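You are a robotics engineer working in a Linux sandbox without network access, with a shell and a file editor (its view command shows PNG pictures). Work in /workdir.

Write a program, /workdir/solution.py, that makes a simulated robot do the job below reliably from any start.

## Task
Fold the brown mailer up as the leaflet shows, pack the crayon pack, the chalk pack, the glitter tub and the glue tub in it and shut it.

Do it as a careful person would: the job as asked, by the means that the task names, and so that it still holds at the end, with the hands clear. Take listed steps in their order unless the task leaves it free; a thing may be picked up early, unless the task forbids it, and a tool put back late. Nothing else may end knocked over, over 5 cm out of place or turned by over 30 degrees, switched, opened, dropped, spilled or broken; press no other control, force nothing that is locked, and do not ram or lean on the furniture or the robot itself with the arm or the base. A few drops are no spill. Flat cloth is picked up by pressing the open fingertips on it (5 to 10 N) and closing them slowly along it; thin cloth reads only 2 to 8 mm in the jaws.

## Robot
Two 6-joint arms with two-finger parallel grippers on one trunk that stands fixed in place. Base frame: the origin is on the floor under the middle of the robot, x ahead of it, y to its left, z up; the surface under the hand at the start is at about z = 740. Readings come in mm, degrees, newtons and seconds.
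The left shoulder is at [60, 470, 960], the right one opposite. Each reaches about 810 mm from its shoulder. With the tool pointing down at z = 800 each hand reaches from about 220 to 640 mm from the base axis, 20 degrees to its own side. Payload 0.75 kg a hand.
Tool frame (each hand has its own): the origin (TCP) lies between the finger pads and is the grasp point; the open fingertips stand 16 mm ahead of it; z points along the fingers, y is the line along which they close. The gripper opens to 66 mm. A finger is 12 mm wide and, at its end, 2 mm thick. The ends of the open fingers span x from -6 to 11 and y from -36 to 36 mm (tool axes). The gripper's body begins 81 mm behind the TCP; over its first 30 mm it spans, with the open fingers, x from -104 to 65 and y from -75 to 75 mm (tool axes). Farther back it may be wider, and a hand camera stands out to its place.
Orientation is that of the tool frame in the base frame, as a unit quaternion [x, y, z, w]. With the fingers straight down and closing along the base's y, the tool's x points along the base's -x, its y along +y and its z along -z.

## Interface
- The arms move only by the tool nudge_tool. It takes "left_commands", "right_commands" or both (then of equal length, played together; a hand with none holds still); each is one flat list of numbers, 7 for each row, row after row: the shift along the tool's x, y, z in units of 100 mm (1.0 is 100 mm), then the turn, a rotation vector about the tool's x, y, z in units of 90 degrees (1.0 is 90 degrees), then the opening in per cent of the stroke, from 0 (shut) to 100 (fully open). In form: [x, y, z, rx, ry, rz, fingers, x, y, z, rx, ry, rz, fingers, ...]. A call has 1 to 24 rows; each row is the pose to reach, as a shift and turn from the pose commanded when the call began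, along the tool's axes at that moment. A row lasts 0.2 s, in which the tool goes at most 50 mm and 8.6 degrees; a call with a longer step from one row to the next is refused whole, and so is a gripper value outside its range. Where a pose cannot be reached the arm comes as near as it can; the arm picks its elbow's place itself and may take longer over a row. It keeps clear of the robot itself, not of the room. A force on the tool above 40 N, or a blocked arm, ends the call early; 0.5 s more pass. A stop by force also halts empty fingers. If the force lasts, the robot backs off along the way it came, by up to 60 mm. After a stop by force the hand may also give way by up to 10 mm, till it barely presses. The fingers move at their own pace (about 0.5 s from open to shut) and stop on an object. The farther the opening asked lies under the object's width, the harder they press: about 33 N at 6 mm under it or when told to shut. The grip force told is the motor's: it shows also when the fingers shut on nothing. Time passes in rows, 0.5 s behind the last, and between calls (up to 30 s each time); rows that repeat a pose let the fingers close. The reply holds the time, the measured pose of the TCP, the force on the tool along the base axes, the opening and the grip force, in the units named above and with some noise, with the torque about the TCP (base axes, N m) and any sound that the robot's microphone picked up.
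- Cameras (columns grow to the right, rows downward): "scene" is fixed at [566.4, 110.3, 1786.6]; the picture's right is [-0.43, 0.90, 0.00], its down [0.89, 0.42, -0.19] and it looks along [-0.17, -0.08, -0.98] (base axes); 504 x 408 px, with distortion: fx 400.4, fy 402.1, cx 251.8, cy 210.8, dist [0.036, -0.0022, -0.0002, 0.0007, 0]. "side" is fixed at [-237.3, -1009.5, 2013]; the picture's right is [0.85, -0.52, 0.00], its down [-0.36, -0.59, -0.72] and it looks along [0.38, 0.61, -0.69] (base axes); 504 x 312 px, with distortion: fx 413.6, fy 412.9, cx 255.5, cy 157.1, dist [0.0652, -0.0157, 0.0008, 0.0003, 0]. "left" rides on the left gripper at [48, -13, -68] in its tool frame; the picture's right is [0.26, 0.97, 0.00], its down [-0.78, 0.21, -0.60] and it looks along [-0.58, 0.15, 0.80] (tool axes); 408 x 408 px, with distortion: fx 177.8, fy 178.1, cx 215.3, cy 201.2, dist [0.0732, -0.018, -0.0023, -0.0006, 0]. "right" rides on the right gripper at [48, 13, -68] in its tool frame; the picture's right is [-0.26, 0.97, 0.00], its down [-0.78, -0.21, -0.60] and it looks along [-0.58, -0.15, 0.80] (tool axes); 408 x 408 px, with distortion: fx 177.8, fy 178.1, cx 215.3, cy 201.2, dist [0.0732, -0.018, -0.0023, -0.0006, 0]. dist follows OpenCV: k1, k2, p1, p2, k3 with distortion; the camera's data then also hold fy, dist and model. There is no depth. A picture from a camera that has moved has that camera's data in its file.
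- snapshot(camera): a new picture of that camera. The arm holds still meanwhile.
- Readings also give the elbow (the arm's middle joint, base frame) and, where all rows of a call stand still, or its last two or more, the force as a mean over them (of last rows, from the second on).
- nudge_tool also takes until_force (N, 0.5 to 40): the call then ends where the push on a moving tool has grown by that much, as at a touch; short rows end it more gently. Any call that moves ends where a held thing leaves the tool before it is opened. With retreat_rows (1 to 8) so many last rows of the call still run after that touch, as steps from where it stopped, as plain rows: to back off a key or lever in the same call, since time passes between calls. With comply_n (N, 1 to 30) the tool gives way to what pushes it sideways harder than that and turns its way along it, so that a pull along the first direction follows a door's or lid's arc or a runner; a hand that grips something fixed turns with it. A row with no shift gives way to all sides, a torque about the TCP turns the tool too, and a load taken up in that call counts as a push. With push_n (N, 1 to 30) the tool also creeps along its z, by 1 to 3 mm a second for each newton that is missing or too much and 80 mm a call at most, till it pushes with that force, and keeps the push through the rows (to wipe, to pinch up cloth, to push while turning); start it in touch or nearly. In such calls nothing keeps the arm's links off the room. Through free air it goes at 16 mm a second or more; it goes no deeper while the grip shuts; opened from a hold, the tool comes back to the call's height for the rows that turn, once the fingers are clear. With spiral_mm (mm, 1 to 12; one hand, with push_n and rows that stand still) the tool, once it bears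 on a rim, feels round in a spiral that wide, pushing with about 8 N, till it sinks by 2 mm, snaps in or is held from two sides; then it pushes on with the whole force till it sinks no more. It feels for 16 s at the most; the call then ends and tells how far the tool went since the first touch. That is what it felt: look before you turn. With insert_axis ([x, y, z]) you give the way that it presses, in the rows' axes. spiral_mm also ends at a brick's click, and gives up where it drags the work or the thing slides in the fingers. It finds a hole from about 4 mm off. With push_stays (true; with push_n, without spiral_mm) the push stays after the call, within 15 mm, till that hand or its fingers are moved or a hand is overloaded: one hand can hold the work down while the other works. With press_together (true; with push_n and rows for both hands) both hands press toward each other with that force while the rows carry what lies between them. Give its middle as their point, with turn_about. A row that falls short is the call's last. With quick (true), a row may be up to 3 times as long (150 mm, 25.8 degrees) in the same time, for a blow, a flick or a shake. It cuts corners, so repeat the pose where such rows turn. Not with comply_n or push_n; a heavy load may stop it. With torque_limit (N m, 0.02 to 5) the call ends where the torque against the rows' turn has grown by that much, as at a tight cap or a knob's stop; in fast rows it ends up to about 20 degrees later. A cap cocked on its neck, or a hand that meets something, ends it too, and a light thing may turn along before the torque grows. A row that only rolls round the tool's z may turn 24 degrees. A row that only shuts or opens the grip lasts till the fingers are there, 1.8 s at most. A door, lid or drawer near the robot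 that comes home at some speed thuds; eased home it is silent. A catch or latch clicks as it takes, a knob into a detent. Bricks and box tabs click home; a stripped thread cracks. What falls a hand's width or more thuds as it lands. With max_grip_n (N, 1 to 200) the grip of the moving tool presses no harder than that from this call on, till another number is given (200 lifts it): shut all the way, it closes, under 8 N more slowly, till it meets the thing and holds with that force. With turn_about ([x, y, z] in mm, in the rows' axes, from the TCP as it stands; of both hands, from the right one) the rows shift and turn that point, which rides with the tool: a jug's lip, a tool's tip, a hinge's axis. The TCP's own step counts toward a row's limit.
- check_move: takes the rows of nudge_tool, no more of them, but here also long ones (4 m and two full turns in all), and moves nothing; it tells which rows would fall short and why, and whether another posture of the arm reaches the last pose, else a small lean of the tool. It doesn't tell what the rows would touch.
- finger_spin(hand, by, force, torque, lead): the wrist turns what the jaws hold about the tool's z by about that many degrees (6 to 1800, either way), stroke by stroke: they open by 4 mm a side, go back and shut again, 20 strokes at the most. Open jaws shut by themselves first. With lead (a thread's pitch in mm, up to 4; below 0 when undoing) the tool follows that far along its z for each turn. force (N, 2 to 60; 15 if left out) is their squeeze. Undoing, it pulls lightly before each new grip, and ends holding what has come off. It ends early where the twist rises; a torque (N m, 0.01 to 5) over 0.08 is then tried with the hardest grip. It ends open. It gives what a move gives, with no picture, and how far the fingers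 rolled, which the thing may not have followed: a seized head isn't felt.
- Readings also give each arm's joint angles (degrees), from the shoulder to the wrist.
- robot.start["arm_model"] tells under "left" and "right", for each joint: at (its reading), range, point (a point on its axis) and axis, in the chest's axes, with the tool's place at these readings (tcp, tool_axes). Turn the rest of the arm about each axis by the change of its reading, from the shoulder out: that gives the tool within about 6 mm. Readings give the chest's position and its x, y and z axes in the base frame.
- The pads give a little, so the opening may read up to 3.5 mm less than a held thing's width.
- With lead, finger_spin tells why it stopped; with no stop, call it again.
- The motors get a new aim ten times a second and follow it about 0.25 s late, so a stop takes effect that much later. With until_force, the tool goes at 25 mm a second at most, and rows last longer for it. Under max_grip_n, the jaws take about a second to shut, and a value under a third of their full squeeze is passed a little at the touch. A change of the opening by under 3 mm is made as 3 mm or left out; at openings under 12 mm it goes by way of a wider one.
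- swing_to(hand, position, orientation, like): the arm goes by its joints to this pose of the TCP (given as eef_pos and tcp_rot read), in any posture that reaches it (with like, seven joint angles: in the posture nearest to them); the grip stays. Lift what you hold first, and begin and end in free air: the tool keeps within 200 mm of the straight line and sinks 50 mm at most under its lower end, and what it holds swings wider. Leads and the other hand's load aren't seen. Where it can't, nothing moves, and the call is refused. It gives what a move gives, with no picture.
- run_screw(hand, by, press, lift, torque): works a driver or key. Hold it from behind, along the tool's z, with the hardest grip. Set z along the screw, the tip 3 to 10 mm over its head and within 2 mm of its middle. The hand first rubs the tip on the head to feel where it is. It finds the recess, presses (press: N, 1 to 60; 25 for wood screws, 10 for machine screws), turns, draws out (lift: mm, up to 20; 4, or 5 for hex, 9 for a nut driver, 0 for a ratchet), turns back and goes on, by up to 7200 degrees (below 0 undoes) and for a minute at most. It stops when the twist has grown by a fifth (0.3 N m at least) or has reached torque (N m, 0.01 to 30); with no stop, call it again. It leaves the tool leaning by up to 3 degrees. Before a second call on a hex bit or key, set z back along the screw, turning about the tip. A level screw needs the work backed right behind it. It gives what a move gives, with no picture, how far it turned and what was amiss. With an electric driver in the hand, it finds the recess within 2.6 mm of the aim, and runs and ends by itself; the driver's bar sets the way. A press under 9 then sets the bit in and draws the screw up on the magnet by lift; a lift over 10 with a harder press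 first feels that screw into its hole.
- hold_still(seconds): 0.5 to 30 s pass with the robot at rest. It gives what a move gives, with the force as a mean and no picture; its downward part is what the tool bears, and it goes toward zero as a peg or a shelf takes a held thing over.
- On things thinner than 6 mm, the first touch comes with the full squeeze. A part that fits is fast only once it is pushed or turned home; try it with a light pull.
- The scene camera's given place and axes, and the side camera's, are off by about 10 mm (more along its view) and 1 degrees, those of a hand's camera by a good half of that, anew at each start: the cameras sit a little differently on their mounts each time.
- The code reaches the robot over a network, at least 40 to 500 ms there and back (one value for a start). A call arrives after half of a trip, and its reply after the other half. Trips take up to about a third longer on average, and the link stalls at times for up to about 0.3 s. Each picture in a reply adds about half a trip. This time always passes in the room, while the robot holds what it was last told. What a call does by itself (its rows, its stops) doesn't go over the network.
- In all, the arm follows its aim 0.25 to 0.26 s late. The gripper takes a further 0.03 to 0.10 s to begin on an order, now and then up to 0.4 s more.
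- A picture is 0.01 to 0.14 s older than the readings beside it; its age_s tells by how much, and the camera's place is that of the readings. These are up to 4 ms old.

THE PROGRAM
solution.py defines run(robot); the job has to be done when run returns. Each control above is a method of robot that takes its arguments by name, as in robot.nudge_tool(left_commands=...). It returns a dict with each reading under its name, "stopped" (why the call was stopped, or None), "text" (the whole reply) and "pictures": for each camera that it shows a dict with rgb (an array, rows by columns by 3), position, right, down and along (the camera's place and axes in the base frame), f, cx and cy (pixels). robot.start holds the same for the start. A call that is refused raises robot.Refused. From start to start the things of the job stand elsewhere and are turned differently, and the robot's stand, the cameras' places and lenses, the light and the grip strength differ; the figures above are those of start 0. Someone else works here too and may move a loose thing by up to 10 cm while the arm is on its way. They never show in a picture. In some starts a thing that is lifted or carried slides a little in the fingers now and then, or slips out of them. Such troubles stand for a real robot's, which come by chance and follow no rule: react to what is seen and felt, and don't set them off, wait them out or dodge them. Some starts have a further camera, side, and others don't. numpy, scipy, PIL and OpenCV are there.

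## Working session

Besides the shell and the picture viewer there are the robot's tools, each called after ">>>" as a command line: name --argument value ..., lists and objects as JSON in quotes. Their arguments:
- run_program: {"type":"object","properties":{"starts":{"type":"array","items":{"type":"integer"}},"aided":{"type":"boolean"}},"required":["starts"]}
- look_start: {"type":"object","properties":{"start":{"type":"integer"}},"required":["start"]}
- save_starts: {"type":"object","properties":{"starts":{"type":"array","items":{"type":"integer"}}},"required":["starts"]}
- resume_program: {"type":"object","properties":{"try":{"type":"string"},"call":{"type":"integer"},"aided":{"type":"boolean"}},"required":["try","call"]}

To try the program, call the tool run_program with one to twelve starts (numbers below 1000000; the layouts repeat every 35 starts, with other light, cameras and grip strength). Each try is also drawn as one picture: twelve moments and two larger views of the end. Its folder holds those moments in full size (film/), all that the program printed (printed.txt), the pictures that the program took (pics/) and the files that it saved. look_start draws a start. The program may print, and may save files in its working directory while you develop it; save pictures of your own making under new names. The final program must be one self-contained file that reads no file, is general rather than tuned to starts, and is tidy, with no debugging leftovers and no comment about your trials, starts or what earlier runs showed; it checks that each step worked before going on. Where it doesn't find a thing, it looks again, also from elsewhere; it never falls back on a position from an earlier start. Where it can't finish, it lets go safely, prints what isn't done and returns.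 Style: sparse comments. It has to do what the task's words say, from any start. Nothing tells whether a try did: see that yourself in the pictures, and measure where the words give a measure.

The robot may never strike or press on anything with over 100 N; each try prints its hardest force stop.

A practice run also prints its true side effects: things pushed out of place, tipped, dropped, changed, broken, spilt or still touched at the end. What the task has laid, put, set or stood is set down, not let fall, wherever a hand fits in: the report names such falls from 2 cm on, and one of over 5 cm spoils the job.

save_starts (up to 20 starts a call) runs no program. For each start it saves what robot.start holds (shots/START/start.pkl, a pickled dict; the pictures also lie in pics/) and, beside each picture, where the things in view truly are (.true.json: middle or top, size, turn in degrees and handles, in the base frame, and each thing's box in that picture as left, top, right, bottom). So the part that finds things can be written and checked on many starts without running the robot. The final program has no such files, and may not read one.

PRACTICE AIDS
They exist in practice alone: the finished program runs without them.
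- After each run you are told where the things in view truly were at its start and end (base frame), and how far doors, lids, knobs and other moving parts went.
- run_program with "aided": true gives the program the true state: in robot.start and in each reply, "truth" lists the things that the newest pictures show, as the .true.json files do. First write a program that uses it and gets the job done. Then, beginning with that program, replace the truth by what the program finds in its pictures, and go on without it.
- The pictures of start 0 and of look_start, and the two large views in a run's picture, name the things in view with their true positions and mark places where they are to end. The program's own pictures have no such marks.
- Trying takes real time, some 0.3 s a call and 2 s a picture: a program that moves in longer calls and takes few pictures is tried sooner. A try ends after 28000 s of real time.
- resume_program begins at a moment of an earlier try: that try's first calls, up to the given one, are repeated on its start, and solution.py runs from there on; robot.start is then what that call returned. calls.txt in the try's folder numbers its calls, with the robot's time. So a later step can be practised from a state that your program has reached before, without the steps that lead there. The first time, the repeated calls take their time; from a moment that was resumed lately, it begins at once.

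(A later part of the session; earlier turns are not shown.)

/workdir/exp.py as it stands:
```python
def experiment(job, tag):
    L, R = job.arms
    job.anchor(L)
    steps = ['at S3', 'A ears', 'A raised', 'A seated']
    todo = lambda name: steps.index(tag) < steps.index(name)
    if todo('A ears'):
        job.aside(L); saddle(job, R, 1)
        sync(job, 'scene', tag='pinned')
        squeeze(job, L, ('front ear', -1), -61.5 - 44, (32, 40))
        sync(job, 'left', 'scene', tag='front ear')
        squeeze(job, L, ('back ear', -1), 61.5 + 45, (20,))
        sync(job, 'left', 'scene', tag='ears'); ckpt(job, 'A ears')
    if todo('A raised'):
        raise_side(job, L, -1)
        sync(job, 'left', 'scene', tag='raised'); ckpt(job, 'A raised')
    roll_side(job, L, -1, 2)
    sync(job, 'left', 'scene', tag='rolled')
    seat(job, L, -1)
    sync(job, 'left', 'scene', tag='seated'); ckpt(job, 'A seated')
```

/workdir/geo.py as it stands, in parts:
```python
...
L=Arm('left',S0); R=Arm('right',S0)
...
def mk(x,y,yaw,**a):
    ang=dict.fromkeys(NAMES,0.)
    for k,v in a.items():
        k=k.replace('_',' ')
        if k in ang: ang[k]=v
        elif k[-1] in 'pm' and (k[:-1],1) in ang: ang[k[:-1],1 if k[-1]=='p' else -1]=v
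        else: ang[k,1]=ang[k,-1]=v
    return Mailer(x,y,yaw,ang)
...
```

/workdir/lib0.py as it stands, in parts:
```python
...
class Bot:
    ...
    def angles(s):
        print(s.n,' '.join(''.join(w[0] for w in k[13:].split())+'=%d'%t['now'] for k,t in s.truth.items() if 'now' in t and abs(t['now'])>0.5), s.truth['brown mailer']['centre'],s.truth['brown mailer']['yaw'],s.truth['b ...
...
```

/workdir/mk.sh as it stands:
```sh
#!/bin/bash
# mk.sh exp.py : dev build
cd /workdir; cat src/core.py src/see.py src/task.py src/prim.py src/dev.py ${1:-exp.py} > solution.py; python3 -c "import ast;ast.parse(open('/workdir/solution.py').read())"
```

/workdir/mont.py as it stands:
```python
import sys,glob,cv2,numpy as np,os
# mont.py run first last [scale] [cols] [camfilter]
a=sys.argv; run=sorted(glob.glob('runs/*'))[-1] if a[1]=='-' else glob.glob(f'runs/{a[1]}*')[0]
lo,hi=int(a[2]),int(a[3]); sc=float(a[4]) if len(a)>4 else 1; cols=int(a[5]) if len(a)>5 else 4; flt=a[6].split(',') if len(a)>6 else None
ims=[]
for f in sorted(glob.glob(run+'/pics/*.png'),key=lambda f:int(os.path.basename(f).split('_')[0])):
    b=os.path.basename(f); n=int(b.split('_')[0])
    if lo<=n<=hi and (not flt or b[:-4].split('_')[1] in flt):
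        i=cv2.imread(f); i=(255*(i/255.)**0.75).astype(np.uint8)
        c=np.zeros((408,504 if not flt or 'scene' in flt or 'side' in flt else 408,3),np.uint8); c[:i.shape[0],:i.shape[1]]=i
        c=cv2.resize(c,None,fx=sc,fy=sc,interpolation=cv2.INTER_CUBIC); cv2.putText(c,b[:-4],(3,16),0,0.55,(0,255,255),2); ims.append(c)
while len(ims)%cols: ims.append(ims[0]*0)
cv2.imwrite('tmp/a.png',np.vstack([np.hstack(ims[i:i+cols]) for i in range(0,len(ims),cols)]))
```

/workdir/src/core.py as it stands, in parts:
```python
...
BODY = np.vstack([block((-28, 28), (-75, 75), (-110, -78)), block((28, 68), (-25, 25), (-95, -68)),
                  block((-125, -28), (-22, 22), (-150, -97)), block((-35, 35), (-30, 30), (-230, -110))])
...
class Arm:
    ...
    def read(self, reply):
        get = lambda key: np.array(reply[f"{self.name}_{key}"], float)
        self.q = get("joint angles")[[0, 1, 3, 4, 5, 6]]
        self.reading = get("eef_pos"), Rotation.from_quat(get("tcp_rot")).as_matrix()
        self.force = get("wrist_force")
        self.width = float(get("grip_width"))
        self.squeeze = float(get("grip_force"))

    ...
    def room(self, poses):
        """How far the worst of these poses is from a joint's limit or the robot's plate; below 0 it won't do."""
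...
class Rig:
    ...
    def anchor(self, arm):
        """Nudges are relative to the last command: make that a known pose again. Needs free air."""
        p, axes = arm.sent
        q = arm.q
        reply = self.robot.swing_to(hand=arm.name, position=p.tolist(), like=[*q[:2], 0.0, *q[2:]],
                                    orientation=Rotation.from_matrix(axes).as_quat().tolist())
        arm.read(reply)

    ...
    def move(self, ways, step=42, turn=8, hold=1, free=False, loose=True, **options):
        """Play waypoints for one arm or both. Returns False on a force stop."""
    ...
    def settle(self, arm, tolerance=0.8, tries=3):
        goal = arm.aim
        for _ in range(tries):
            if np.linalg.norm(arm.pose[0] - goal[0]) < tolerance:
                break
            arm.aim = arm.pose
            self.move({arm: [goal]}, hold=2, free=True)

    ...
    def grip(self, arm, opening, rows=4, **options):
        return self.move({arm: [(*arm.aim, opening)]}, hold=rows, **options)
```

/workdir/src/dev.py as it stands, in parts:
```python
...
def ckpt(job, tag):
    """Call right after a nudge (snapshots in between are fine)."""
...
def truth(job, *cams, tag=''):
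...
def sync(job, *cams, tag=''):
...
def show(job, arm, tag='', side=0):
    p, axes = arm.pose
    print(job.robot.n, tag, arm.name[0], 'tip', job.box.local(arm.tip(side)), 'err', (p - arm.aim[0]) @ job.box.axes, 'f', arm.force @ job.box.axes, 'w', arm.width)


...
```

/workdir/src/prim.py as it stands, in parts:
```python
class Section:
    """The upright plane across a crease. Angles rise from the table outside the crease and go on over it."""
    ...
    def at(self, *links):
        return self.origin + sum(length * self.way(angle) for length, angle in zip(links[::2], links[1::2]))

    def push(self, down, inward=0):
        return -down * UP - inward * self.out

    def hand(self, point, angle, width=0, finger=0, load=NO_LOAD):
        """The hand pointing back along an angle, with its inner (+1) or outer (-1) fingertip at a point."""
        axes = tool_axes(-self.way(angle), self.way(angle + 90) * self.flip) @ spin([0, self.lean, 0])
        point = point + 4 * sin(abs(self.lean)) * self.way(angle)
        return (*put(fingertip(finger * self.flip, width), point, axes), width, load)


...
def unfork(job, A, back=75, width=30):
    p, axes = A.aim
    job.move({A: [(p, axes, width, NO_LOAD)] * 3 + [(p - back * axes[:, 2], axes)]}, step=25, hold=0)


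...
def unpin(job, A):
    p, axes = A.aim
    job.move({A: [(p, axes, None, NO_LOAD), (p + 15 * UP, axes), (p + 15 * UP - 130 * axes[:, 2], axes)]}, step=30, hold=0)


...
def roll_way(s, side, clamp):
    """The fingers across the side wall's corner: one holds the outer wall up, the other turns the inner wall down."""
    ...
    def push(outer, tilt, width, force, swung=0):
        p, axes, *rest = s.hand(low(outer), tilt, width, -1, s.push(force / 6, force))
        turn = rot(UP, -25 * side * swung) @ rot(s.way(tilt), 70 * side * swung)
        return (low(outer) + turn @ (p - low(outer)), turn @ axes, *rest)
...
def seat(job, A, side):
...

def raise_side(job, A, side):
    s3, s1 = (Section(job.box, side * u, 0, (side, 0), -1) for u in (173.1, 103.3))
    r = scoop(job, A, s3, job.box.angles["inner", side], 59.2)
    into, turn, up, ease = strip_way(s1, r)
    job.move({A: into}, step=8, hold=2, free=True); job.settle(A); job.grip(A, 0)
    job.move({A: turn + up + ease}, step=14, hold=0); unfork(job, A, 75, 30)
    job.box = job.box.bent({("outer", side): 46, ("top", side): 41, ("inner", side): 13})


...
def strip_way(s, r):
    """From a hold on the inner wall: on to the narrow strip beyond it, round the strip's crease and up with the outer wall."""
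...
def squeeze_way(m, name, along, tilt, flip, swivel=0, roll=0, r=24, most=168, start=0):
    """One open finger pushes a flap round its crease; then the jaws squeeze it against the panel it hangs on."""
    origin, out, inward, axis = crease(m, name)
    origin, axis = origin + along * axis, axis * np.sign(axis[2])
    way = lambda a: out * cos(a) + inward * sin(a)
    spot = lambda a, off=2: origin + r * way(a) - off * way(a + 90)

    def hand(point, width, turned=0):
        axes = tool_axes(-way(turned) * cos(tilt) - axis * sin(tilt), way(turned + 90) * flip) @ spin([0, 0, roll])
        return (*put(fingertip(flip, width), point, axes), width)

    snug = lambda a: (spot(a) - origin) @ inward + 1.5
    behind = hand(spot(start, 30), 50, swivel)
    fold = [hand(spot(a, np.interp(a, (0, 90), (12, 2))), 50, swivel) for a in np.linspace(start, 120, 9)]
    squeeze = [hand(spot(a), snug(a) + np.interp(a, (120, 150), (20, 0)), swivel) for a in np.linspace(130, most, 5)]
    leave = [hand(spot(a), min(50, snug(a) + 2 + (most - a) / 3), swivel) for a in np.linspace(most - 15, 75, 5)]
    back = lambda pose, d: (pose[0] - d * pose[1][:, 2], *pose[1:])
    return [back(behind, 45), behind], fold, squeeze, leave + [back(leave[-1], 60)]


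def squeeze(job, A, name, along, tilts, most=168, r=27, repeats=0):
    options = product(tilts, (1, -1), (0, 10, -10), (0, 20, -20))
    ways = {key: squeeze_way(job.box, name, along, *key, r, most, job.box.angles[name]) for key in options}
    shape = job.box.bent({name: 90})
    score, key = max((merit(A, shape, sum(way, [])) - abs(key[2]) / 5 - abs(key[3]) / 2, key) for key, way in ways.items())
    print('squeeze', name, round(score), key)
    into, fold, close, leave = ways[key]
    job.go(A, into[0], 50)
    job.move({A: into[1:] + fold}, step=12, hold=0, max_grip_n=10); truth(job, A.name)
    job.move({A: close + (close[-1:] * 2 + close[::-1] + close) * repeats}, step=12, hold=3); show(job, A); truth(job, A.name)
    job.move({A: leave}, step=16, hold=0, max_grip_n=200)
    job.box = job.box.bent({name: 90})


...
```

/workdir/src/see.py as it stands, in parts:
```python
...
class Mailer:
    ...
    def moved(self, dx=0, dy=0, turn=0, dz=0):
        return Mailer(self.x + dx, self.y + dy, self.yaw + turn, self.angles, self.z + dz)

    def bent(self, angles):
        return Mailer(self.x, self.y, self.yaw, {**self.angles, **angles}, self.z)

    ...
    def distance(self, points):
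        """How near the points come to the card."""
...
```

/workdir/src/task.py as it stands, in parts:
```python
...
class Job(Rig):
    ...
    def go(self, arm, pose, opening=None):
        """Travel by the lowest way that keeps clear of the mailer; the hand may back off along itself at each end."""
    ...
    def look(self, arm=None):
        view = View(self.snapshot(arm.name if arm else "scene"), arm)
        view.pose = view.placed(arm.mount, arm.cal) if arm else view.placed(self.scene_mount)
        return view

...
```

View /workdir/runs/072_start27/film.png

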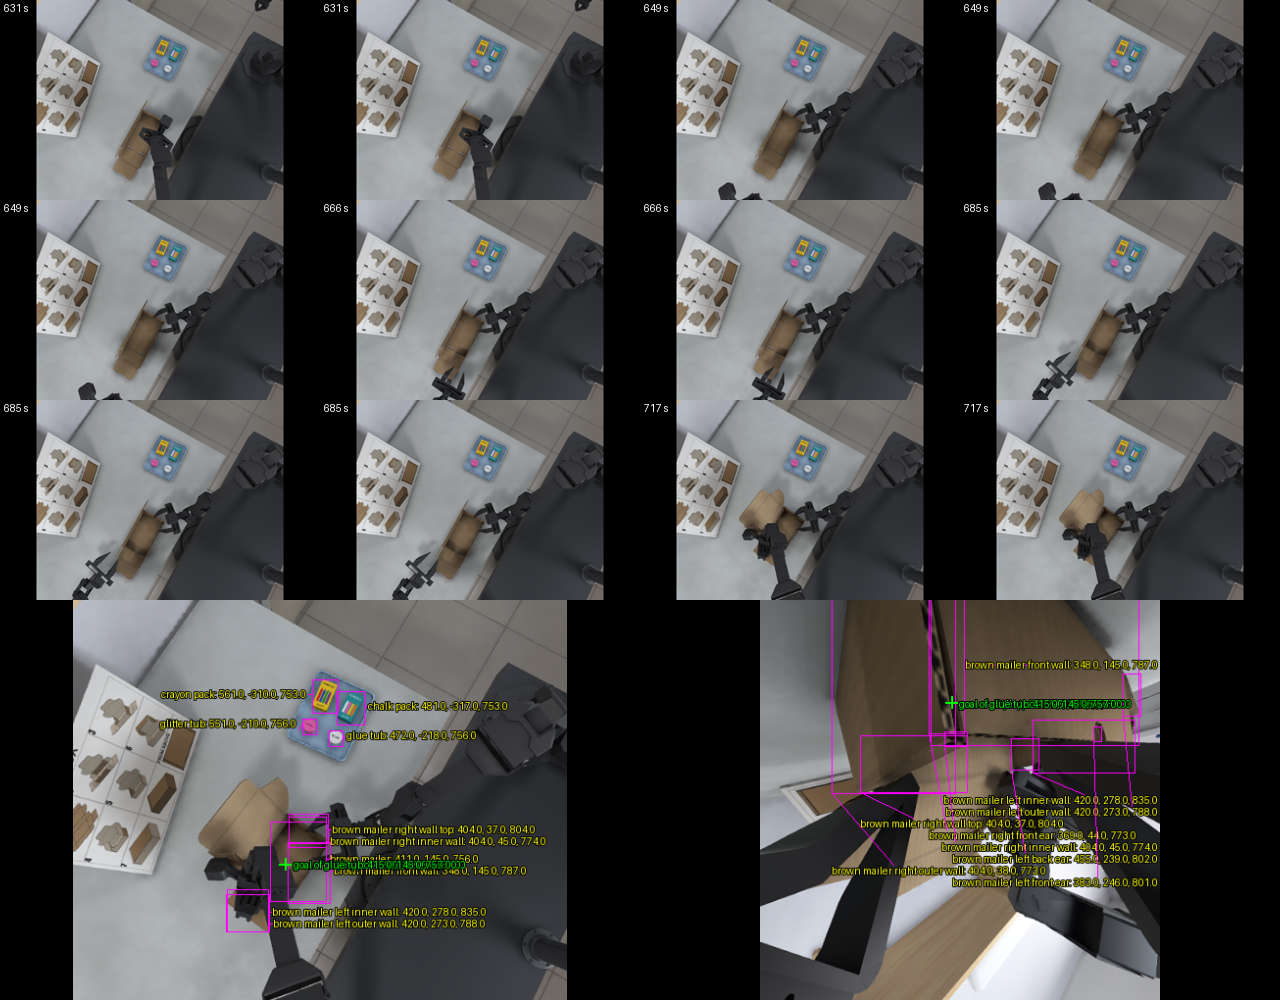

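```bash
cd /workdir
cat > t.py <<'EOF'
exec(open('geo.py').read())
for x,y,yaw in ((398,148,-88),(398,148,-100),(420,148,-88),(400,220,-88),(400,220,-105)):
 b=mk(x,y,yaw,front=89,back=89,lid=8,tuck=12,outerp=90,topp=90,innerp=90,front_earp=90,back_earp=90,innerm=16,front_earm=85,back_earm=85)
 for flip,v in ((1,-25),):
  s3,s1=(Section(b,-u,v,(-1,0),flip) for u in (173.1,103.3))
  sc=[s3.hand(s3.at(57-d,0,w,90),44,30,-1) for d,w in ((-14,12),(13,0.5))]
  W=strip_way(s1,39)
  s=Section(b,-103.3,-30,(-1,0),flip); Rw=roll_way(s,-1,2)
  bd=lambda P: round(b.distance(np.vstack([p+BODY@ax.T for p,ax,*_ in P])))
  print(x,y,yaw,[(round(L.room(P)),bd(P)) for P in (sc,*W,*Rw)])
EOF
python t.py
```

```text
398 148 -88 [(38, 62), (40, 52), (-1, 14), (25, 10), (30, 9), (32, 1), (42, 19), (-1, 3)]
398 148 -100 [(32, 62), (36, 52), (-1, 14), (27, 10), (15, 9), (28, 1), (37, 19), (-1, 3)]
420 148 -88 [(36, 62), (40, 52), (-1, 14), (22, 10), (28, 9), (31, 1), (40, 19), (-1, 3)]
400 220 -88 [(36, 62), (41, 52), (-1, 14), (32, 10), (20, 9), (32, 1), (42, 19), (-1, 3)]
400 220 -105 [(27, 62), (31, 52), (-1, 14), (23, 10), (0, 9), (25, 1), (35, 19), (-1, 3)]
```

```bash
cd /workdir; cat > t.py <<'EOF'
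exec(open('geo.py').read())
for flip,lean,v in ((1,0,-28),(1,10,-28),(1,-10,-28),(-1,22,-35),(-1,-22,-35)):
 print('flip',flip,'lean',lean)
 for x,y,yaw in ((400,150,-88),(400,150,-75),(400,150,-62),(400,150,-50),(400,220,-88),(400,220,-75),(400,220,-62)):
  b=mk(x,y,yaw,front=89,back=89,lid=8,tuck=12,outerp=90,topp=90,innerp=90,front_earp=90,back_earp=90,innerm=16,front_earm=85,back_earm=85)
  s3,s1=(Section(b,-u,v,(-1,0),flip,lean) for u in (173.1,103.3))
  sc=[s3.hand(s3.at(57-d,0,w,90),44,30,-1) for d,w in ((-14,12),(13,0.5))]
  W=strip_way(s1,39)
  s=Section(b,-103.3,-30,(-1,0),flip,lean); Rw=roll_way(s,-1,2)
  bd=lambda P: round(b.distance(np.vstack([p+BODY@ax.T for p,ax,*_ in P])))
  print(x,y,yaw,[(round(L.room(P)),bd(P)) for P in (sc,*W,*Rw)])
EOF
python t.py
```

```text
flip 1 lean 0
400 150 -88 [(38, 62), (40, 52), (-1, 17), (25, 9), (29, 12), (32, 1), (42, 19), (-1, 3)]
400 150 -75 [(-16, 62), (-6, 52), (-1, 17), (23, 9), (32, 12), (-16, 1), (11, 19), (-1, 3)]
400 150 -62 [(-27, 62), (-8, 52), (-1, 17), (21, 9), (30, 12), (-32, 1), (11, 19), (-1, 3)]
400 150 -50 [(-1, 62), (-1, 52), (-1, 17), (19, 9), (29, 12), (-1, 1), (-1, 19), (-1, 3)]
400 220 -88 [(37, 62), (42, 52), (-1, 17), (32, 9), (20, 12), (32, 1), (42, 19), (-1, 3)]
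400 220 -75 [(-16, 62), (-6, 52), (-1, 17), (30, 9), (35, 12), (-16, 1), (11, 19), (-1, 3)]
400 220 -62 [(-27, 62), (-8, 52), (-2, 17), (24, 9), (35, 12), (-32, 1), (11, 19), (6, 3)]
flip 1 lean 10
400 150 -88 [(18, 66), (19, 48), (-1, 15), (28, 8), (30, 28), (17, 1), (24, 36), (-1, 20)]
400 150 -75 [(-31, 66), (-23, 48), (-17, 15), (10, 8), (29, 28), (-31, 1), (-1, 36), (0, 20)]
400 150 -62 [(-43, 66), (-25, 48), (-1, 15), (2, 8), (30, 28), (-48, 1), (-1, 36), (-1, 20)]
400 150 -50 [(-69, 66), (-49, 48), (-32, 15), (2, 8), (29, 28), (-57, 1), (-1, 36), (0, 20)]
400 220 -88 [(18, 66), (19, 48), (-1, 15), (30, 8), (25, 28), (17, 1), (24, 36), (-1, 20)]
400 220 -75 [(-31, 66), (-23, 48), (-1, 15), (10, 8), (27, 28), (-31, 1), (-1, 36), (-1, 20)]
400 220 -62 [(-43, 66), (-25, 48), (-1, 15), (2, 8), (30, 28), (-48, 1), (-1, 36), (-1, 20)]
flip 1 lean -10
400 150 -88 [(35, 51), (35, 43), (-1, 0), (21, -1), (22, -1), (30, 1), (39, 5), (-1, -1)]
400 150 -75 [(0, 51), (10, 43), (-1, 0), (20, -1), (29, -1), (4, 1), (24, 5), (-1, -1)]
400 150 -62 [(-16, 51), (3, 43), (-1, 0), (18, -1), (29, -1), (-21, 1), (20, 5), (-1, -1)]
400 150 -50 [(-52, 51), (-32, 43), (-1, 0), (18, -1), (29, -1), (-40, 1), (18, 5), (2, -1)]
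400 220 -88 [(34, 51), (38, 43), (-1, 0), (29, -1), (14, -1), (29, 1), (39, 5), (-1, -1)]
400 220 -75 [(0, 51), (10, 43), (-1, 0), (28, -1), (26, -1), (4, 1), (24, 5), (-1, -1)]
400 220 -62 [(-16, 51), (3, 43), (0, 0), (26, -1), (35, -1), (-21, 1), (20, 5), (0, -1)]
flip -1 lean 22
400 150 -88 [(29, 51), (33, 28), (30, -1), (15, -1), (23, -1), (25, 0), (32, 11), (26, -1)]
400 150 -75 [(36, 51), (39, 28), (33, -1), (14, -1), (25, -1), (30, 0), (38, 11), (29, -1)]
400 150 -62 [(6, 51), (23, 28), (32, -1), (15, -1), (26, -1), (19, 0), (37, 11), (32, -1)]
400 150 -50 [(-36, 51), (-15, 28), (4, -1), (18, -1), (28, -1), (-20, 0), (28, 11), (27, -1)]
400 220 -88 [(28, 51), (32, 28), (34, -1), (24, -1), (30, -1), (25, 0), (33, 11), (31, -1)]
400 220 -75 [(35, 51), (39, 28), (37, -1), (22, -1), (31, -1), (29, 0), (38, 11), (34, -1)]
400 220 -62 [(6, 51), (23, 28), (32, -1), (22, -1), (32, -1), (19, 0), (35, 11), (36, -1)]
flip -1 lean -22
400 150 -88 [(27, 49), (25, 42), (-1, 6), (31, 0), (22, -1), (27, 1), (28, 42), (-1, 2)]
400 150 -75 [(1, 49), (11, 42), (-1, 6), (28, 0), (30, -1), (-2, 1), (13, 42), (-1, 2)]
400 150 -62 [(-1, 49), (-1, 42), (-1, 6), (19, 0), (20, -1), (-1, 1), (1, 42), (-1, 2)]
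400 150 -50 [(-76, 49), (-56, 42), (-1, 6), (7, 0), (10, -1), (-63, 1), (-5, 42), (-1, 2)]
400 220 -88 [(31, 49), (27, 42), (-1, 6), (27, 0), (15, -1), (28, 1), (27, 42), (-1, 2)]
400 220 -75 [(1, 49), (11, 42), (3, 6), (34, 0), (23, -1), (-2, 1), (16, 42), (-1, 2)]
400 220 -62 [(-1, 49), (-1, 42), (-1, 6), (19, 0), (20, -1), (-1, 1), (-1, 42), (-1, 2)]
```

```bash
cd /workdir; python - <<'EOF'
s=open('src/prim.py').read()
s=s.replace("for a in np.linspace(130, most, 5)]\n    leave","for a in np.linspace(130, most, 5)]\n    squeeze.append((*squeeze[-1][:2], 0))\n    leave")
s=s.replace("* repeats}, step=12, hold=3); show(job, A)","* repeats}, step=12, hold=5); show(job, A)")
s+='''

def lean_lid(job, A, most=-72, r=70):
    def way(flip, lean):
        s = Section(job.box, -35, 61.5, (0, 1), flip, lean)
        hand = lambda a, off=4: s.hand(s.at(63, 90, r, 90 + a, off, 180 + a), np.interp(a, (most, 10), (100, 150)))
        now = job.box.angles["lid"]
        return [hand(now, 25)] + [hand(a) for a in np.linspace(now, most, 9)] + [hand(most)] * 2 + [hand(a) for a in np.linspace(most, -20, 5)]
    score, *key = max((min(15, A.room(way(flip, lean))) - abs(lean) / 10, flip, lean) for flip in (1, -1) for lean in (0, 20, -20))
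    print('lean', score, key)
    job.go(A, way(*key)[0], 0)
    job.move({A: way(*key)[1:]}, step=20, hold=0)
    job.box = job.box.bent({"lid": -35})
'''
s=s.replace("def raise_side(job, A, side):\n    s3, s1 = (Section(job.box, side * u, 0, (side, 0), -1)","def raise_side(job, A, side, v=0):\n    s3, s1 = (Section(job.box, side * u, v, (side, 0), -1)")
open('src/prim.py','w').write(s)
s=open('exp.py').read()
s=s.replace("sync(job, 'scene', tag='pinned')","lean_lid(job, L); sync(job, 'left', 'scene', tag='leant')")
s=s.replace("raise_side(job, L, -1)","raise_side(job, L, -1, -22)").replace("45, (20,))","45, (20, 26, 32))")
open('exp.py','w').write(s)
EOF
./mk.sh; cat > t.py <<'EOF'
exec(open('geo.py').read())
for lid in (-28,-35):
  b=mk(400,150,-88,front=89,back=89,lid=lid,tuck=12,outerp=90,topp=90,innerp=90,front_earp=90,back_earp=90,innerm=16,front_earm=85,back_earm=85)
  s3,s1=(Section(b,-u,-22,(-1,0),-1) for u in (173.1,103.3))
  sc=[s3.hand(s3.at(57-d,0,w,90),44,30,-1) for d,w in ((-14,12),(13,0.5))]
  W=strip_way(s1,39)
  s=Section(b,-103.3,-30,(-1,0),-1); Rw=roll_way(s,-1,2)
  bd=lambda P: round(b.distance(np.vstack([p+BODY@ax.T for p,ax,*_ in P])))
  print(lid,[(round(L.room(P)),bd(P)) for P in (sc,*W,*Rw)])
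EOF
python t.py
```

```text
-28 [(37, 62), (41, 52), (26, 0), (24, -1), (31, 0), (32, 1), (41, 33), (28, -1)]
-35 [(37, 62), (41, 52), (26, -1), (24, -1), (31, 8), (32, 1), (41, 38), (28, -1)]
```

>>> resume_program --try "069_start27" --call 339 --aided true

```text
start 27: the program ran to its end; ended at 772 s after 67 calls; force stops 0; side effects: none; picture: runs/073_start27/film.png
truly, at the start (base frame, mm): brown mailer middle [369.0, 146.0, 741.0], turned -89.0 degrees; crayon pack middle [561.0, -310.0, 753.0], turned -171.0 degrees; brown mailer inside top [373.0, 146.0, 743.0], turned -89.0 degrees; chalk pack middle [481.0, -317.0, 753.0], turned -176.0 degrees; glitter tub middle [551.0, -210.0, 756.0], turned -174.0 degrees; glue tub middle [472.0, -218.0, 756.0], turned -174.0 degrees; brown mailer right outer wall middle [371.0, 11.0, 741.0], turned to 0.0 degrees (shut 90.0, open 0.0); brown mailer right wall top middle [372.0, -23.0, 741.0], turned to 0.0 degrees (shut 90.0, open 0.0); brown mailer right front ear middle [280.0, 17.0, 741.0], turned to -0.0 degrees (shut 90.0, open 0.0); brown mailer right inner wall middle [373.0, -58.0, 741.0], turned to 0.0 degrees (shut 90.0, open 0.0); brown mailer right back ear middle [463.0, 21.0, 741.0], turned to 0.0 degrees (shut 90.0, open 0.0); brown mailer front wall middle [276.0, 145.0, 741.0], turned to 0.0 degrees (shut 90.0, open 0.0); brown mailer back wall middle [462.0, 148.0, 741.0], turned to -0.0 degrees (shut 90.0, open 0.0); brown mailer right lid wing middle [556.0, 34.0, 741.0], turned to 0.0 degrees (shut 90.0, open 0.0); brown mailer lid middle [553.0, 150.0, 741.0], turned to -0.0 degrees (shut 90.0, open 0.0); brown mailer left outer wall middle [366.0, 281.0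, 741.0], turned to 0.0 degrees (shut 90.0, open 0.0)
truly, at the end (base frame, mm): brown mailer middle [399.0, 143.0, 741.0], turned -88.0 degrees; crayon pack middle [561.0, -310.0, 753.0], turned -171.0 degrees; brown mailer inside top [403.0, 143.0, 743.0], turned -88.0 degrees; chalk pack middle [481.0, -317.0, 753.0], turned -176.0 degrees; glitter tub middle [551.0, -210.0, 756.0], turned -174.0 degrees; glue tub middle [472.0, -218.0, 756.0], turned -174.0 degrees; brown mailer right wall top middle [403.0, 42.0, 804.0], turned to 94.1 degrees (shut 90.0, open 0.0); brown mailer right front ear middle [369.0, 41.0, 772.0], turned to 89.5 degrees (shut 90.0, open 0.0); brown mailer left wall top middle [395.0, 243.0, 806.0], turned to 69.6 degrees (shut 90.0, open 0.0); brown mailer right inner wall middle [403.0, 46.0, 773.0], turned to 85.3 degrees (shut 90.0, open 0.0); brown mailer right outer wall middle [403.0, 39.0, 773.0], turned to 89.6 degrees (shut 90.0, open 0.0); brown mailer left front ear middle [361.0, 241.0, 772.0], turned to 89.6 degrees (shut 90.0, open 0.0); brown mailer right back ear middle [437.0, 44.0, 772.0], turned to 89.5 degrees (shut 90.0, open 0.0); brown mailer left inner wall middle [395.0, 239.0, 776.0], turned to 108.9 degrees (shut 90.0, open 0.0); brown mailer front wall middle [337.0, 140.0, 773.0], turned to 89.2 degrees (shut 90.0, open 0.0); brown mailer left outer wall middle [395.0, 246.0, 773.0], turned to 89.9 degrees (shut 90.0, open 0.0)
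truly, parts that move: brown mailer right outer wall turns from 90 (shut) to 0 (open) degrees: 0 at the start, -0.1 to 90.4 on the way, 89.6 at the end; brown mailer right wall top turns from 90 (shut) to 0 (open) degrees: 0 at the start, 0 to 95.3 on the way, 94.1 at the end; brown mailer right front ear turns from 90 (shut) to 0 (open) degrees: -0 at the start, -5.1 to 95.3 on the way, 89.5 at the end; brown mailer right inner wall turns from 90 (shut) to 0 (open) degrees: 0 at the start, 0 to 105.2 on the way, 85.3 at the end; brown mailer right back ear turns from 90 (shut) to 0 (open) degrees: 0 at the start, -3.3 to 98 on the way, 89.5 at the end; brown mailer front wall turns from 90 (shut) to 0 (open) degrees: 0 at the start, 0 to 139.9 on the way, 89.2 at the end; brown mailer back wall turns from 90 (shut) to 0 (open) degrees: -0 at the start, -0.2 to 88.9 on the way, 88.9 at the end; brown mailer right lid wing turns from 90 (shut) to 0 (open) degrees: 0 at the start, 0 to 0.7 on the way, 0.6 at the end
resumed at S3 gap 0.6
345 saddle (27, 45) r tip [ 65.  -24.9  66.8] err [-0.   0.4  2.4] f [-6.5  2.5 19. ] w 66.1
lean 15.0 [-1, 0]
349 leant row=90 rwt=95 rfe=90 riw=85 rbe=90 fw=89 bw=86 l=-29 tf=10 | [398.0, 148.0, 741.0] -88.0 0
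squeeze ('front ear', -1) 7 (40, -1, 0, 0)
353  row=90 rwt=95 rfe=90 riw=85 rbe=90 fw=89 liw=16 lwt=1 lfe=120 | [398.0, 148.0, 741.0] -88.0 0
354  l tip [-73.8 -59.3  45.4] err [ 0.2  0.1 -0.2] f [0.5 5.2 1. ] w 6.3
355  row=90 rwt=95 rfe=90 riw=85 rbe=90 fw=89 lwt=1 lfe=172 lbe=3 | [398.0, 148.0, 741.0] -88.0 0
358 front ear row=90 rwt=95 rfe=90 riw=85 rbe=90 fw=89 liw=16 lwt=1 lfe=94 | [398.0, 148.0, 741.0] -88.0 0
squeeze ('back ear', -1) -2 (26, -1, 10, 0)
362  row=90 rwt=95 rfe=90 riw=85 rbe=90 fw=89 lfe=94 lbe=122 | [398.0, 148.0, 741.0] -88.0 0
363  l tip [-75.4  63.3  46. ] err [-0.6  2.  -0.6] f [-3.2 -2.2  5. ] w 8.6
364  row=90 rwt=95 rfe=90 riw=85 rbe=90 fw=89 bw=89 lbe=172 llw=10 | [399.0, 147.0, 741.0] -88.0 0
367 ears row=90 rwt=95 rfe=90 riw=85 rbe=90 fw=89 liw=16 lwt=1 lbe=96 llw=1 | [399.0, 147.0, 741.0] -88.0 0
CKPT A ears call 368 t 703
382 raised row=90 rwt=95 rfe=90 riw=85 rbe=90 fw=89 liw=15 lwt=38 lfe=94 | [396.0, 148.0, 741.0] -87.0 0
CKPT A raised call 383 t 735
roll room 31.874902672302916 41.62221700411612 28.775147261031144
386 0 l tip [-75.1 -31.1 101. ] err [-0.2 -1.1 -1.9] f [-2.8  2.4 -8.2] w 64.1
388  row=90 rwt=95 rfe=90 riw=85 rbe=90 low=87 liw=18 lwt=38 lfe=94 lbe=96 | [396.0, 148.0, 741.0] -87.0 0
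389 0 l tip [-75.5 -31.   56.2] err [ 0.9 -0.9 -1. ] f [-5.7 -6.   3.9] w 29.9
391  row=90 rwt=95 rfe=90 riw=85 rbe=90 low=90 liw=31 lwt=83 lfe=95 lbe=96 | [396.0, 147.0, 741.0] -87.0 0
STOP 392 stopped in row 21 (left hand): the held thing left the tool; the commanded pose is now the measured one
393 0 l tip [-89.4 -13.9  12.3] err [3.4 0.2 2.4] f [ 6.9  8.5 -5.9] w 12.4
395  row=90 rwt=94 rfe=90 riw=85 rbe=90 low=90 liw=109 lwt=69 lfe=90 lbe=90 | [398.0, 143.0, 741.0] -88.0 0
398 rolled row=90 rwt=94 rfe=90 riw=85 rbe=90 fw=89 low=90 liw=109 lwt=69 lfe=90 | [398.0, 143.0, 741.0] -88.0 0
402 seat l tip [-98.4 -29.7  67. ] err [-1.3  0.3  1. ] f [ 1.7  3.1 28.3] w 0.0
405 seated row=90 rwt=94 rfe=90 riw=85 rbe=90 fw=89 low=90 liw=109 lwt=70 lfe=90 | [399.0, 143.0, 741.0] -88.0 0
CKPT A seated call 406 t 772
```

```bash
cd /workdir
cat old/exp_067.py | head -30
cat >> src/prim.py <<'EOF'


def nip(job, A, side):
    """Pinch the double wall at its foot, which brings the tabs over their slots."""
    s = Section(job.box, 99.3 * side, -16, (side, 0), -1)
    job.go(A, s.hand(s.at(85, 90), 92, 40), 40)
    job.move({A: [s.hand(s.at(16, 90), 92, 40)]}, step=20, hold=2, free=True); job.settle(A, 1.5)
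    job.grip(A, 0, max_grip_n=200); show(job, A, 'nipped'); truth(job, 'right')
    job.move({A: [s.hand(s.at(14, 90), 92, 0, 0, s.push(14))]}, hold=2); show(job, A, 'down'); truth(job, 'right')
    unfork(job, A, 80, 36)
EOF
cat > exp.py <<'EOF'
def experiment(job, tag):
    L, R = job.arms
    job.anchor(L)
    job.box = job.box.bent({'lid': -29})
    nip(job, L, -1)
    sync(job, 'left', 'scene', tag='nipped')
    seat(job, L, -1)
    unpin(job, R); job.anchor(R)
    sync(job, 'left', 'scene', tag='seated'); ckpt(job, 'A seated')
EOF
./mk.sh
```

```text
def experiment(job, tag):
    L, R = job.arms
    sync(job, 'scene'); job.box = job.box.moved(-2, -2, -0.3)
    s = Section(job.box, 103.3, -27, (1, 0), -1)
    def hand(a, reach, down):
        tip = s.at(63, 90, 6.8, 180, reach, 270 - a, 1.5, 180 - a)
        width = (s.at(1.5, 0) - tip) @ s.out
        return s.hand(tip, 97, width, 1, s.push(down, 2))
    for part in ([hand(40, 48, 3), hand(38, 54, 4), hand(30, 55, 5)], [hand(24, 56, 5), hand(18, 56, 4)], [hand(12, 56, 0)], [hand(7, 56, 0)], [hand(2.5, 56, 0)]):
        job.move({L: part}, step=4, hold=2, max_grip_n=200); show(job, L, '%.0f %.1f' % (L.squeeze, L.opening), s.flip); truth(job, 'left', 'right')
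    ckpt(job, 'pinched')
    job.grip(L, 0); show(job, L, '%.0f' % L.squeeze, s.flip); truth(job, 'left', 'right')
    for w in (14, 18):
        job.grip(L, w); show(job, L, '%.0f' % L.squeeze, s.flip); truth(job, 'left', 'right')
    unfork(job, L, 90, 30)
    sync(job, 'left', 'right', 'scene', tag='set'); ckpt(job, 'rolled')
```

>>> resume_program --try "073_start27" --call 406 --aided true

```text
start 27: the program ran to its end; ended at 809 s after 25 calls; force stops 0; side effects: none; picture: runs/074_start27/film.png
truly, at the start (base frame, mm): brown mailer middle [369.0, 146.0, 741.0], turned -89.0 degrees; crayon pack middle [561.0, -310.0, 753.0], turned -171.0 degrees; brown mailer inside top [373.0, 146.0, 743.0], turned -89.0 degrees; chalk pack middle [481.0, -317.0, 753.0], turned -176.0 degrees; glitter tub middle [551.0, -210.0, 756.0], turned -174.0 degrees; glue tub middle [472.0, -218.0, 756.0], turned -174.0 degrees; brown mailer right outer wall middle [371.0, 11.0, 741.0], turned to 0.0 degrees (shut 90.0, open 0.0); brown mailer right wall top middle [372.0, -23.0, 741.0], turned to 0.0 degrees (shut 90.0, open 0.0); brown mailer right front ear middle [280.0, 17.0, 741.0], turned to -0.0 degrees (shut 90.0, open 0.0); brown mailer right inner wall middle [373.0, -58.0, 741.0], turned to 0.0 degrees (shut 90.0, open 0.0); brown mailer right back ear middle [463.0, 21.0, 741.0], turned to 0.0 degrees (shut 90.0, open 0.0); brown mailer front wall middle [276.0, 145.0, 741.0], turned to 0.0 degrees (shut 90.0, open 0.0); brown mailer back wall middle [462.0, 148.0, 741.0], turned to -0.0 degrees (shut 90.0, open 0.0); brown mailer right lid wing middle [556.0, 34.0, 741.0], turned to 0.0 degrees (shut 90.0, open 0.0); brown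 mailer lid middle [553.0, 150.0, 741.0], turned to -0.0 degrees (shut 90.0, open 0.0); brown mailer left outer wall middle [366.0, 281.0, 741.0], turned to 0.0 degrees (shut 90.0, open 0.0)
truly, at the end (base frame, mm): brown mailer middle [400.0, 145.0, 741.0], turned -89.0 degrees; crayon pack middle [561.0, -310.0, 753.0], turned -171.0 degrees; brown mailer inside top [404.0, 145.0, 743.0], turned -89.0 degrees; chalk pack middle [481.0, -317.0, 753.0], turned -176.0 degrees; glitter tub middle [551.0, -210.0, 756.0], turned -174.0 degrees; glue tub middle [472.0, -218.0, 756.0], turned -174.0 degrees; brown mailer left inner wall middle [399.0, 256.0, 806.0], turned to 65.4 degrees (shut 90.0, open 0.0); brown mailer left wall top middle [398.0, 286.0, 794.0], turned to 46.6 degrees (shut 90.0, open 0.0); brown mailer left front ear middle [364.0, 244.0, 772.0], turned to 90.3 degrees (shut 90.0, open 0.0); brown mailer left outer wall middle [399.0, 268.0, 766.0], turned to 51.6 degrees (shut 90.0, open 0.0); brown mailer left back ear middle [433.0, 245.0, 772.0], turned to 90.5 degrees (shut 90.0, open 0.0); brown mailer left lid wing middle [489.0, 261.0, 859.0], turned to 0.4 degrees (shut 90.0, open 0.0); brown mailer front wall middle [338.0, 144.0, 773.0], turned to 89.2 degrees (shut 90.0, open 0.0); brown mailer lid middle [489.0, 145.0, 858.0], turned to -25.7 degrees (shut 90.0, open 0.0); brown mailer back wall middle [462.0, 145.0, 773.0], turned to 89.0 degrees (shut 90.0, open 0.0); brown mailer right wall top middle [401.0, 44.0, 804.0], turned to 94.0 degrees (shut 90.0, open 0.0)
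truly, parts that move: brown mailer right outer wall turns from 90 (shut) to 0 (open) degrees: 0 at the start, 0 to 89.8 on the way, 89.6 at the end; brown mailer right wall top turns from 90 (shut) to 0 (open) degrees: 0 at the start, 0 to 94.9 on the way, 94 at the end; brown mailer right front ear turns from 90 (shut) to 0 (open) degrees: -0 at the start, -0 to 89.6 on the way, 89.5 at the end; brown mailer right inner wall turns from 90 (shut) to 0 (open) degrees: 0 at the start, 0 to 89 on the way, 85.3 at the end; brown mailer right back ear turns from 90 (shut) to 0 (open) degrees: 0 at the start, 0 to 0 on the way, 0 at the end; brown mailer front wall turns from 90 (shut) to 0 (open) degrees: 0 at the start, 0 to 89.4 on the way, 89.2 at the end; brown mailer back wall turns from 90 (shut) to 0 (open) degrees: -0 at the start, -0 to 89 on the way, 89 at the end; brown mailer right lid wing turns from 90 (shut) to 0 (open) degrees: 0 at the start, 0 to 0.6 on the way, 0.6 at the end
resumed A seated gap 0.6
413 nipped l tip [-100.2  -16.6   17.4] err [-0.9 -0.6 -0.1] f [ 3.5  5.1 -0.6] w 8.3
414  row=90 rwt=94 rfe=90 riw=85 fw=89 low=90 liw=111 lwt=69 lfe=90 lbe=90 | [399.0, 143.0, 742.0] -88.0 0
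415 down l tip [-99.9 -16.9  17.1] err [-0.6 -0.9  1.6] f [ 1.9  3.7 22.9] w 8.3
416  row=90 rwt=94 rfe=90 riw=85 fw=89 low=90 liw=111 lwt=69 lfe=90 lbe=90 | [399.0, 142.0, 741.0] -88.0 0
419 nipped row=90 rwt=94 rfe=90 riw=85 fw=89 low=52 liw=65 lwt=51 lfe=89 lbe=89 | [400.0, 145.0, 741.0] -89.0 0
425 seat l tip [-96.3 -29.1  65.6] err [ 0.7  0.9 -0.4] f [ 0.   0.2 20. ] w 0.0
430 seated rwt=94 fw=89 bw=89 l=-26 low=52 liw=65 lwt=47 lfe=90 lbe=90 | [400.0, 145.0, 741.0] -89.0 0
CKPT A seated call 431 t 809
```

```bash
cd /workdir; cut -c1-200 runs/067_start27/printed.txt | head -40; cut -c1-200 runs/068_start27/printed.txt | head -20; python mont.py 074 0 999 1 4 left,right; ls runs/074_start27/pics | head -30
```

```text
resumed astride gap 0.6
277  row=90 rwt=90 rfe=90 riw=52 rbe=90 fw=84 liw=16 lwt=1 lbe=6 | [385.0, 210.0, 741.0] 83.0 0
278 1 37.1 l tip [ 62.8 -27.8  21.2] err [-4.7 -0.7  3.4] f [-1.  -3.4  5.2] w 37.1
280  row=89 rwt=94 rfe=89 riw=56 rbe=89 fw=85 liw=16 lwt=1 lbe=4 | [386.0, 199.0, 741.0] 83.0 0
281 8 27.0 l tip [ 70.8 -27.9  16.9] err [-7.3 -0.7  5. ] f [0.6 1.1 6.4] w 26.1
283  row=90 rwt=95 rfe=90 riw=66 rbe=90 fw=86 liw=16 lwt=1 lbe=3 | [385.0, 198.0, 741.0] 83.0 0
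284 9 21.4 l tip [ 74.  -28.8  17.2] err [-8.5 -1.6  7.2] f [-4.1 -7.7  0.1] w 22.9
286  row=90 rwt=85 rfe=90 riw=80 rbe=90 liw=16 lwt=1 lfe=-1 lbe=3 | [386.0, 197.0, 741.0] 83.0 0
STOP 287 stopped in row 3 (left hand): the held thing left the tool; the commanded pose is now the measured one
287 8 16.6 l tip [ 80.3 -30.2  17.8] err [-8.5 -2.9  8.6] f [-0.  -0.6  0.6] w 14.9
289  row=90 rwt=71 rfe=90 riw=103 rbe=90 liw=16 lwt=1 lfe=-1 lbe=3 | [386.0, 196.0, 741.0] 83.0 0
STOP 290 stopped in row 3 (left hand): the held thing left the tool; the commanded pose is now the measured one
290 0 12.2 l tip [ 84.  -29.9  17.9] err [-8.4 -2.7  9.3] f [-1.3 -3.8 -0.5] w 12.1
292  row=90 rwt=75 rfe=90 riw=104 rbe=90 liw=16 lwt=1 lfe=-1 lbe=3 | [387.0, 196.0, 741.0] 83.0 0
CKPT pinched call 293 t 562
294 33 l tip [ 85.5 -30.1  17.9] err [-8.5 -2.8  9.1] f [-3.1 -6.4  4.3] w 8.8
296  row=90 rwt=75 rfe=90 riw=105 rbe=90 liw=16 lwt=1 lfe=-1 lbe=3 | [387.0, 196.0, 741.0] 83.0 0
297 0 l tip [ 82.9 -30.   17.6] err [-8.5 -2.7  9.1] f [-0.5 -3.1  0.7] w 13.9
299  row=90 rwt=77 rfe=90 riw=102 rbe=90 liw=16 lwt=1 lfe=-1 lbe=3 | [387.0, 196.0, 741.0] 83.0 0
300 0 l tip [ 81.  -30.   17.4] err [-8.5 -2.7  9.1] f [-0.9 -0.7 -0.5] w 17.8
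302  row=90 rwt=77 rfe=90 riw=102 rbe=90 liw=16 lwt=1 lfe=-1 lbe=3 | [387.0, 196.0, 741.0] 83.0 0
306 set row=90 rwt=77 rfe=90 riw=102 rlw=1 liw=16 lwt=1 lfe=-1 lbe=3 | [387.0, 196.0, 741.0] 83.0 0
CKPT rolled call 307 t 573
resumed rolled gap 0.2
309  row=90 rwt=77 rfe=90 riw=102 rlw=1 liw=16 lwt=1 lfe=-1 lbe=3 | [387.0, 196.0, 741.0] 83.0 0
  TXT 313 heard: click, click
313 8 l tip [95.8 -4.9 65.3] err [-1.2  0.1 -0.7] f [ 0.2 -0.1 14.1] w 65.7
315  row=90 rwt=84 rfe=90 riw=95 rbe=90 rlw=1 liw=16 lwt=1 lbe=3 | [383.0, 193.0, 741.0] 85.0 0
316 16 l tip [95.8 -4.7 65. ] err [-1.2  0.3 -1. ] f [-2.  -4.7 19.3] w 65.3
318  row=90 rwt=92 rfe=90 riw=89 rbe=90 rlw=1 liw=16 lwt=1 lbe=3 | [382.0, 193.0, 742.0] 86.0 0
319 24 l tip [96.3 -4.5 64.5] err [-0.7  0.5 -1.5] f [-1.9 -5.2 28.3] w 65.3
321  row=90 rwt=92 rfe=90 riw=88 rbe=90 rlw=1 liw=16 lwt=1 lbe=3 | [381.0, 193.0, 742.0] 86.0 0
STOP 322 stopped in row 14 (left hand): the force on the tool passed its limit at 40 N (the readings are from after the
Traceback (most recent call last):
  File "solution.py", line 1241, in run
    experiment(job, tag)
    ~~~~~~~~~~^^^^^^^^^^
  File "solution.py", line 1253, in experiment
    job.move({L: [at(66), at(66, f)]}, step=3, hold=2); show(job, L, '%d' % f); truth(job, 'left', 'right')
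    ~~~~~~~~^^^^^^^^^^^^^^^^^^^^^^^^^^^^^^^^^^^^^^^^^^
  File "solution.py", line 1233, in logged_move
    if not ok: raise Failed('force stop')
               ^^^^^^^^^^^^^^^^^^^^^^^^^^
466_right.json
466_right.png
468_right.json
468_right.png
470_left.json
470_left.png
471_scene.json
471_scene.png
481_left.json
481_left.png
482_scene.json
482_scene.png
```

View /workdir/tmp/a.png

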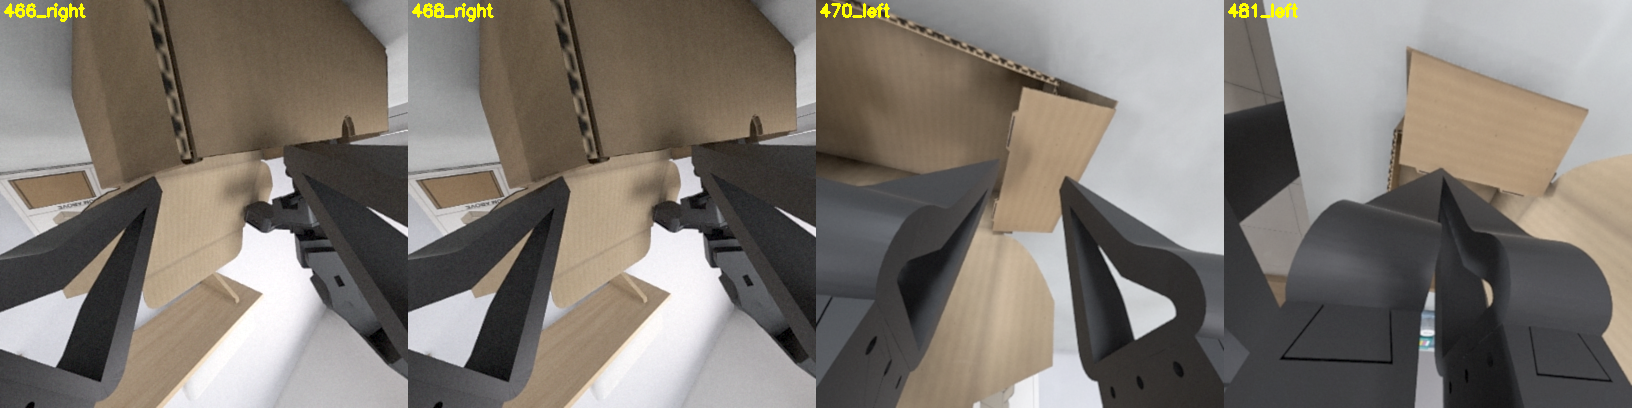

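```bash
cd /workdir; cat > exp.py <<'EOF'
def fine(job, tag):
    job.look(job.right); T = job.robot.truth
    a = [T['brown mailer left ' + n]['now'] for n in ('outer wall', 'wall top', 'inner wall')]
    print(tag, a, 'sum %.1f' % sum(a), 'w', job.left.width, job.left.squeeze)


def experiment(job, tag):
    L, R = job.arms
    job.anchor(L)
    job.box = job.box.bent({'lid': -29}); sync(job, 'scene'); job.box = job.box.moved(-2, -2, -0.3)
    s = Section(job.box, -99.5, -16, (-1, 0), -1)
    job.go(L, s.hand(s.at(85, 90), 92, 40), 40)
    job.move({L: [s.hand(s.at(16, 90), 92, 40)]}, step=20, hold=2, free=True); job.settle(L, 1.5)
    job.grip(L, 16); fine(job, 'open')
    for force in (2, 3.5, 5, 7, 12):
        job.grip(L, 0, rows=6, max_grip_n=force); fine(job, force)
    for force in (5, 3, 1.5):
        job.grip(L, 0, rows=6, max_grip_n=force); fine(job, force)
    job.grip(L, 13); fine(job, 13)
    unfork(job, L, 80, 36); fine(job, 'out')
    seat(job, L, -1); fine(job, 'seat')
    ckpt(job, 'A seated')
EOF
./mk.sh
```

```text
(no output)
```

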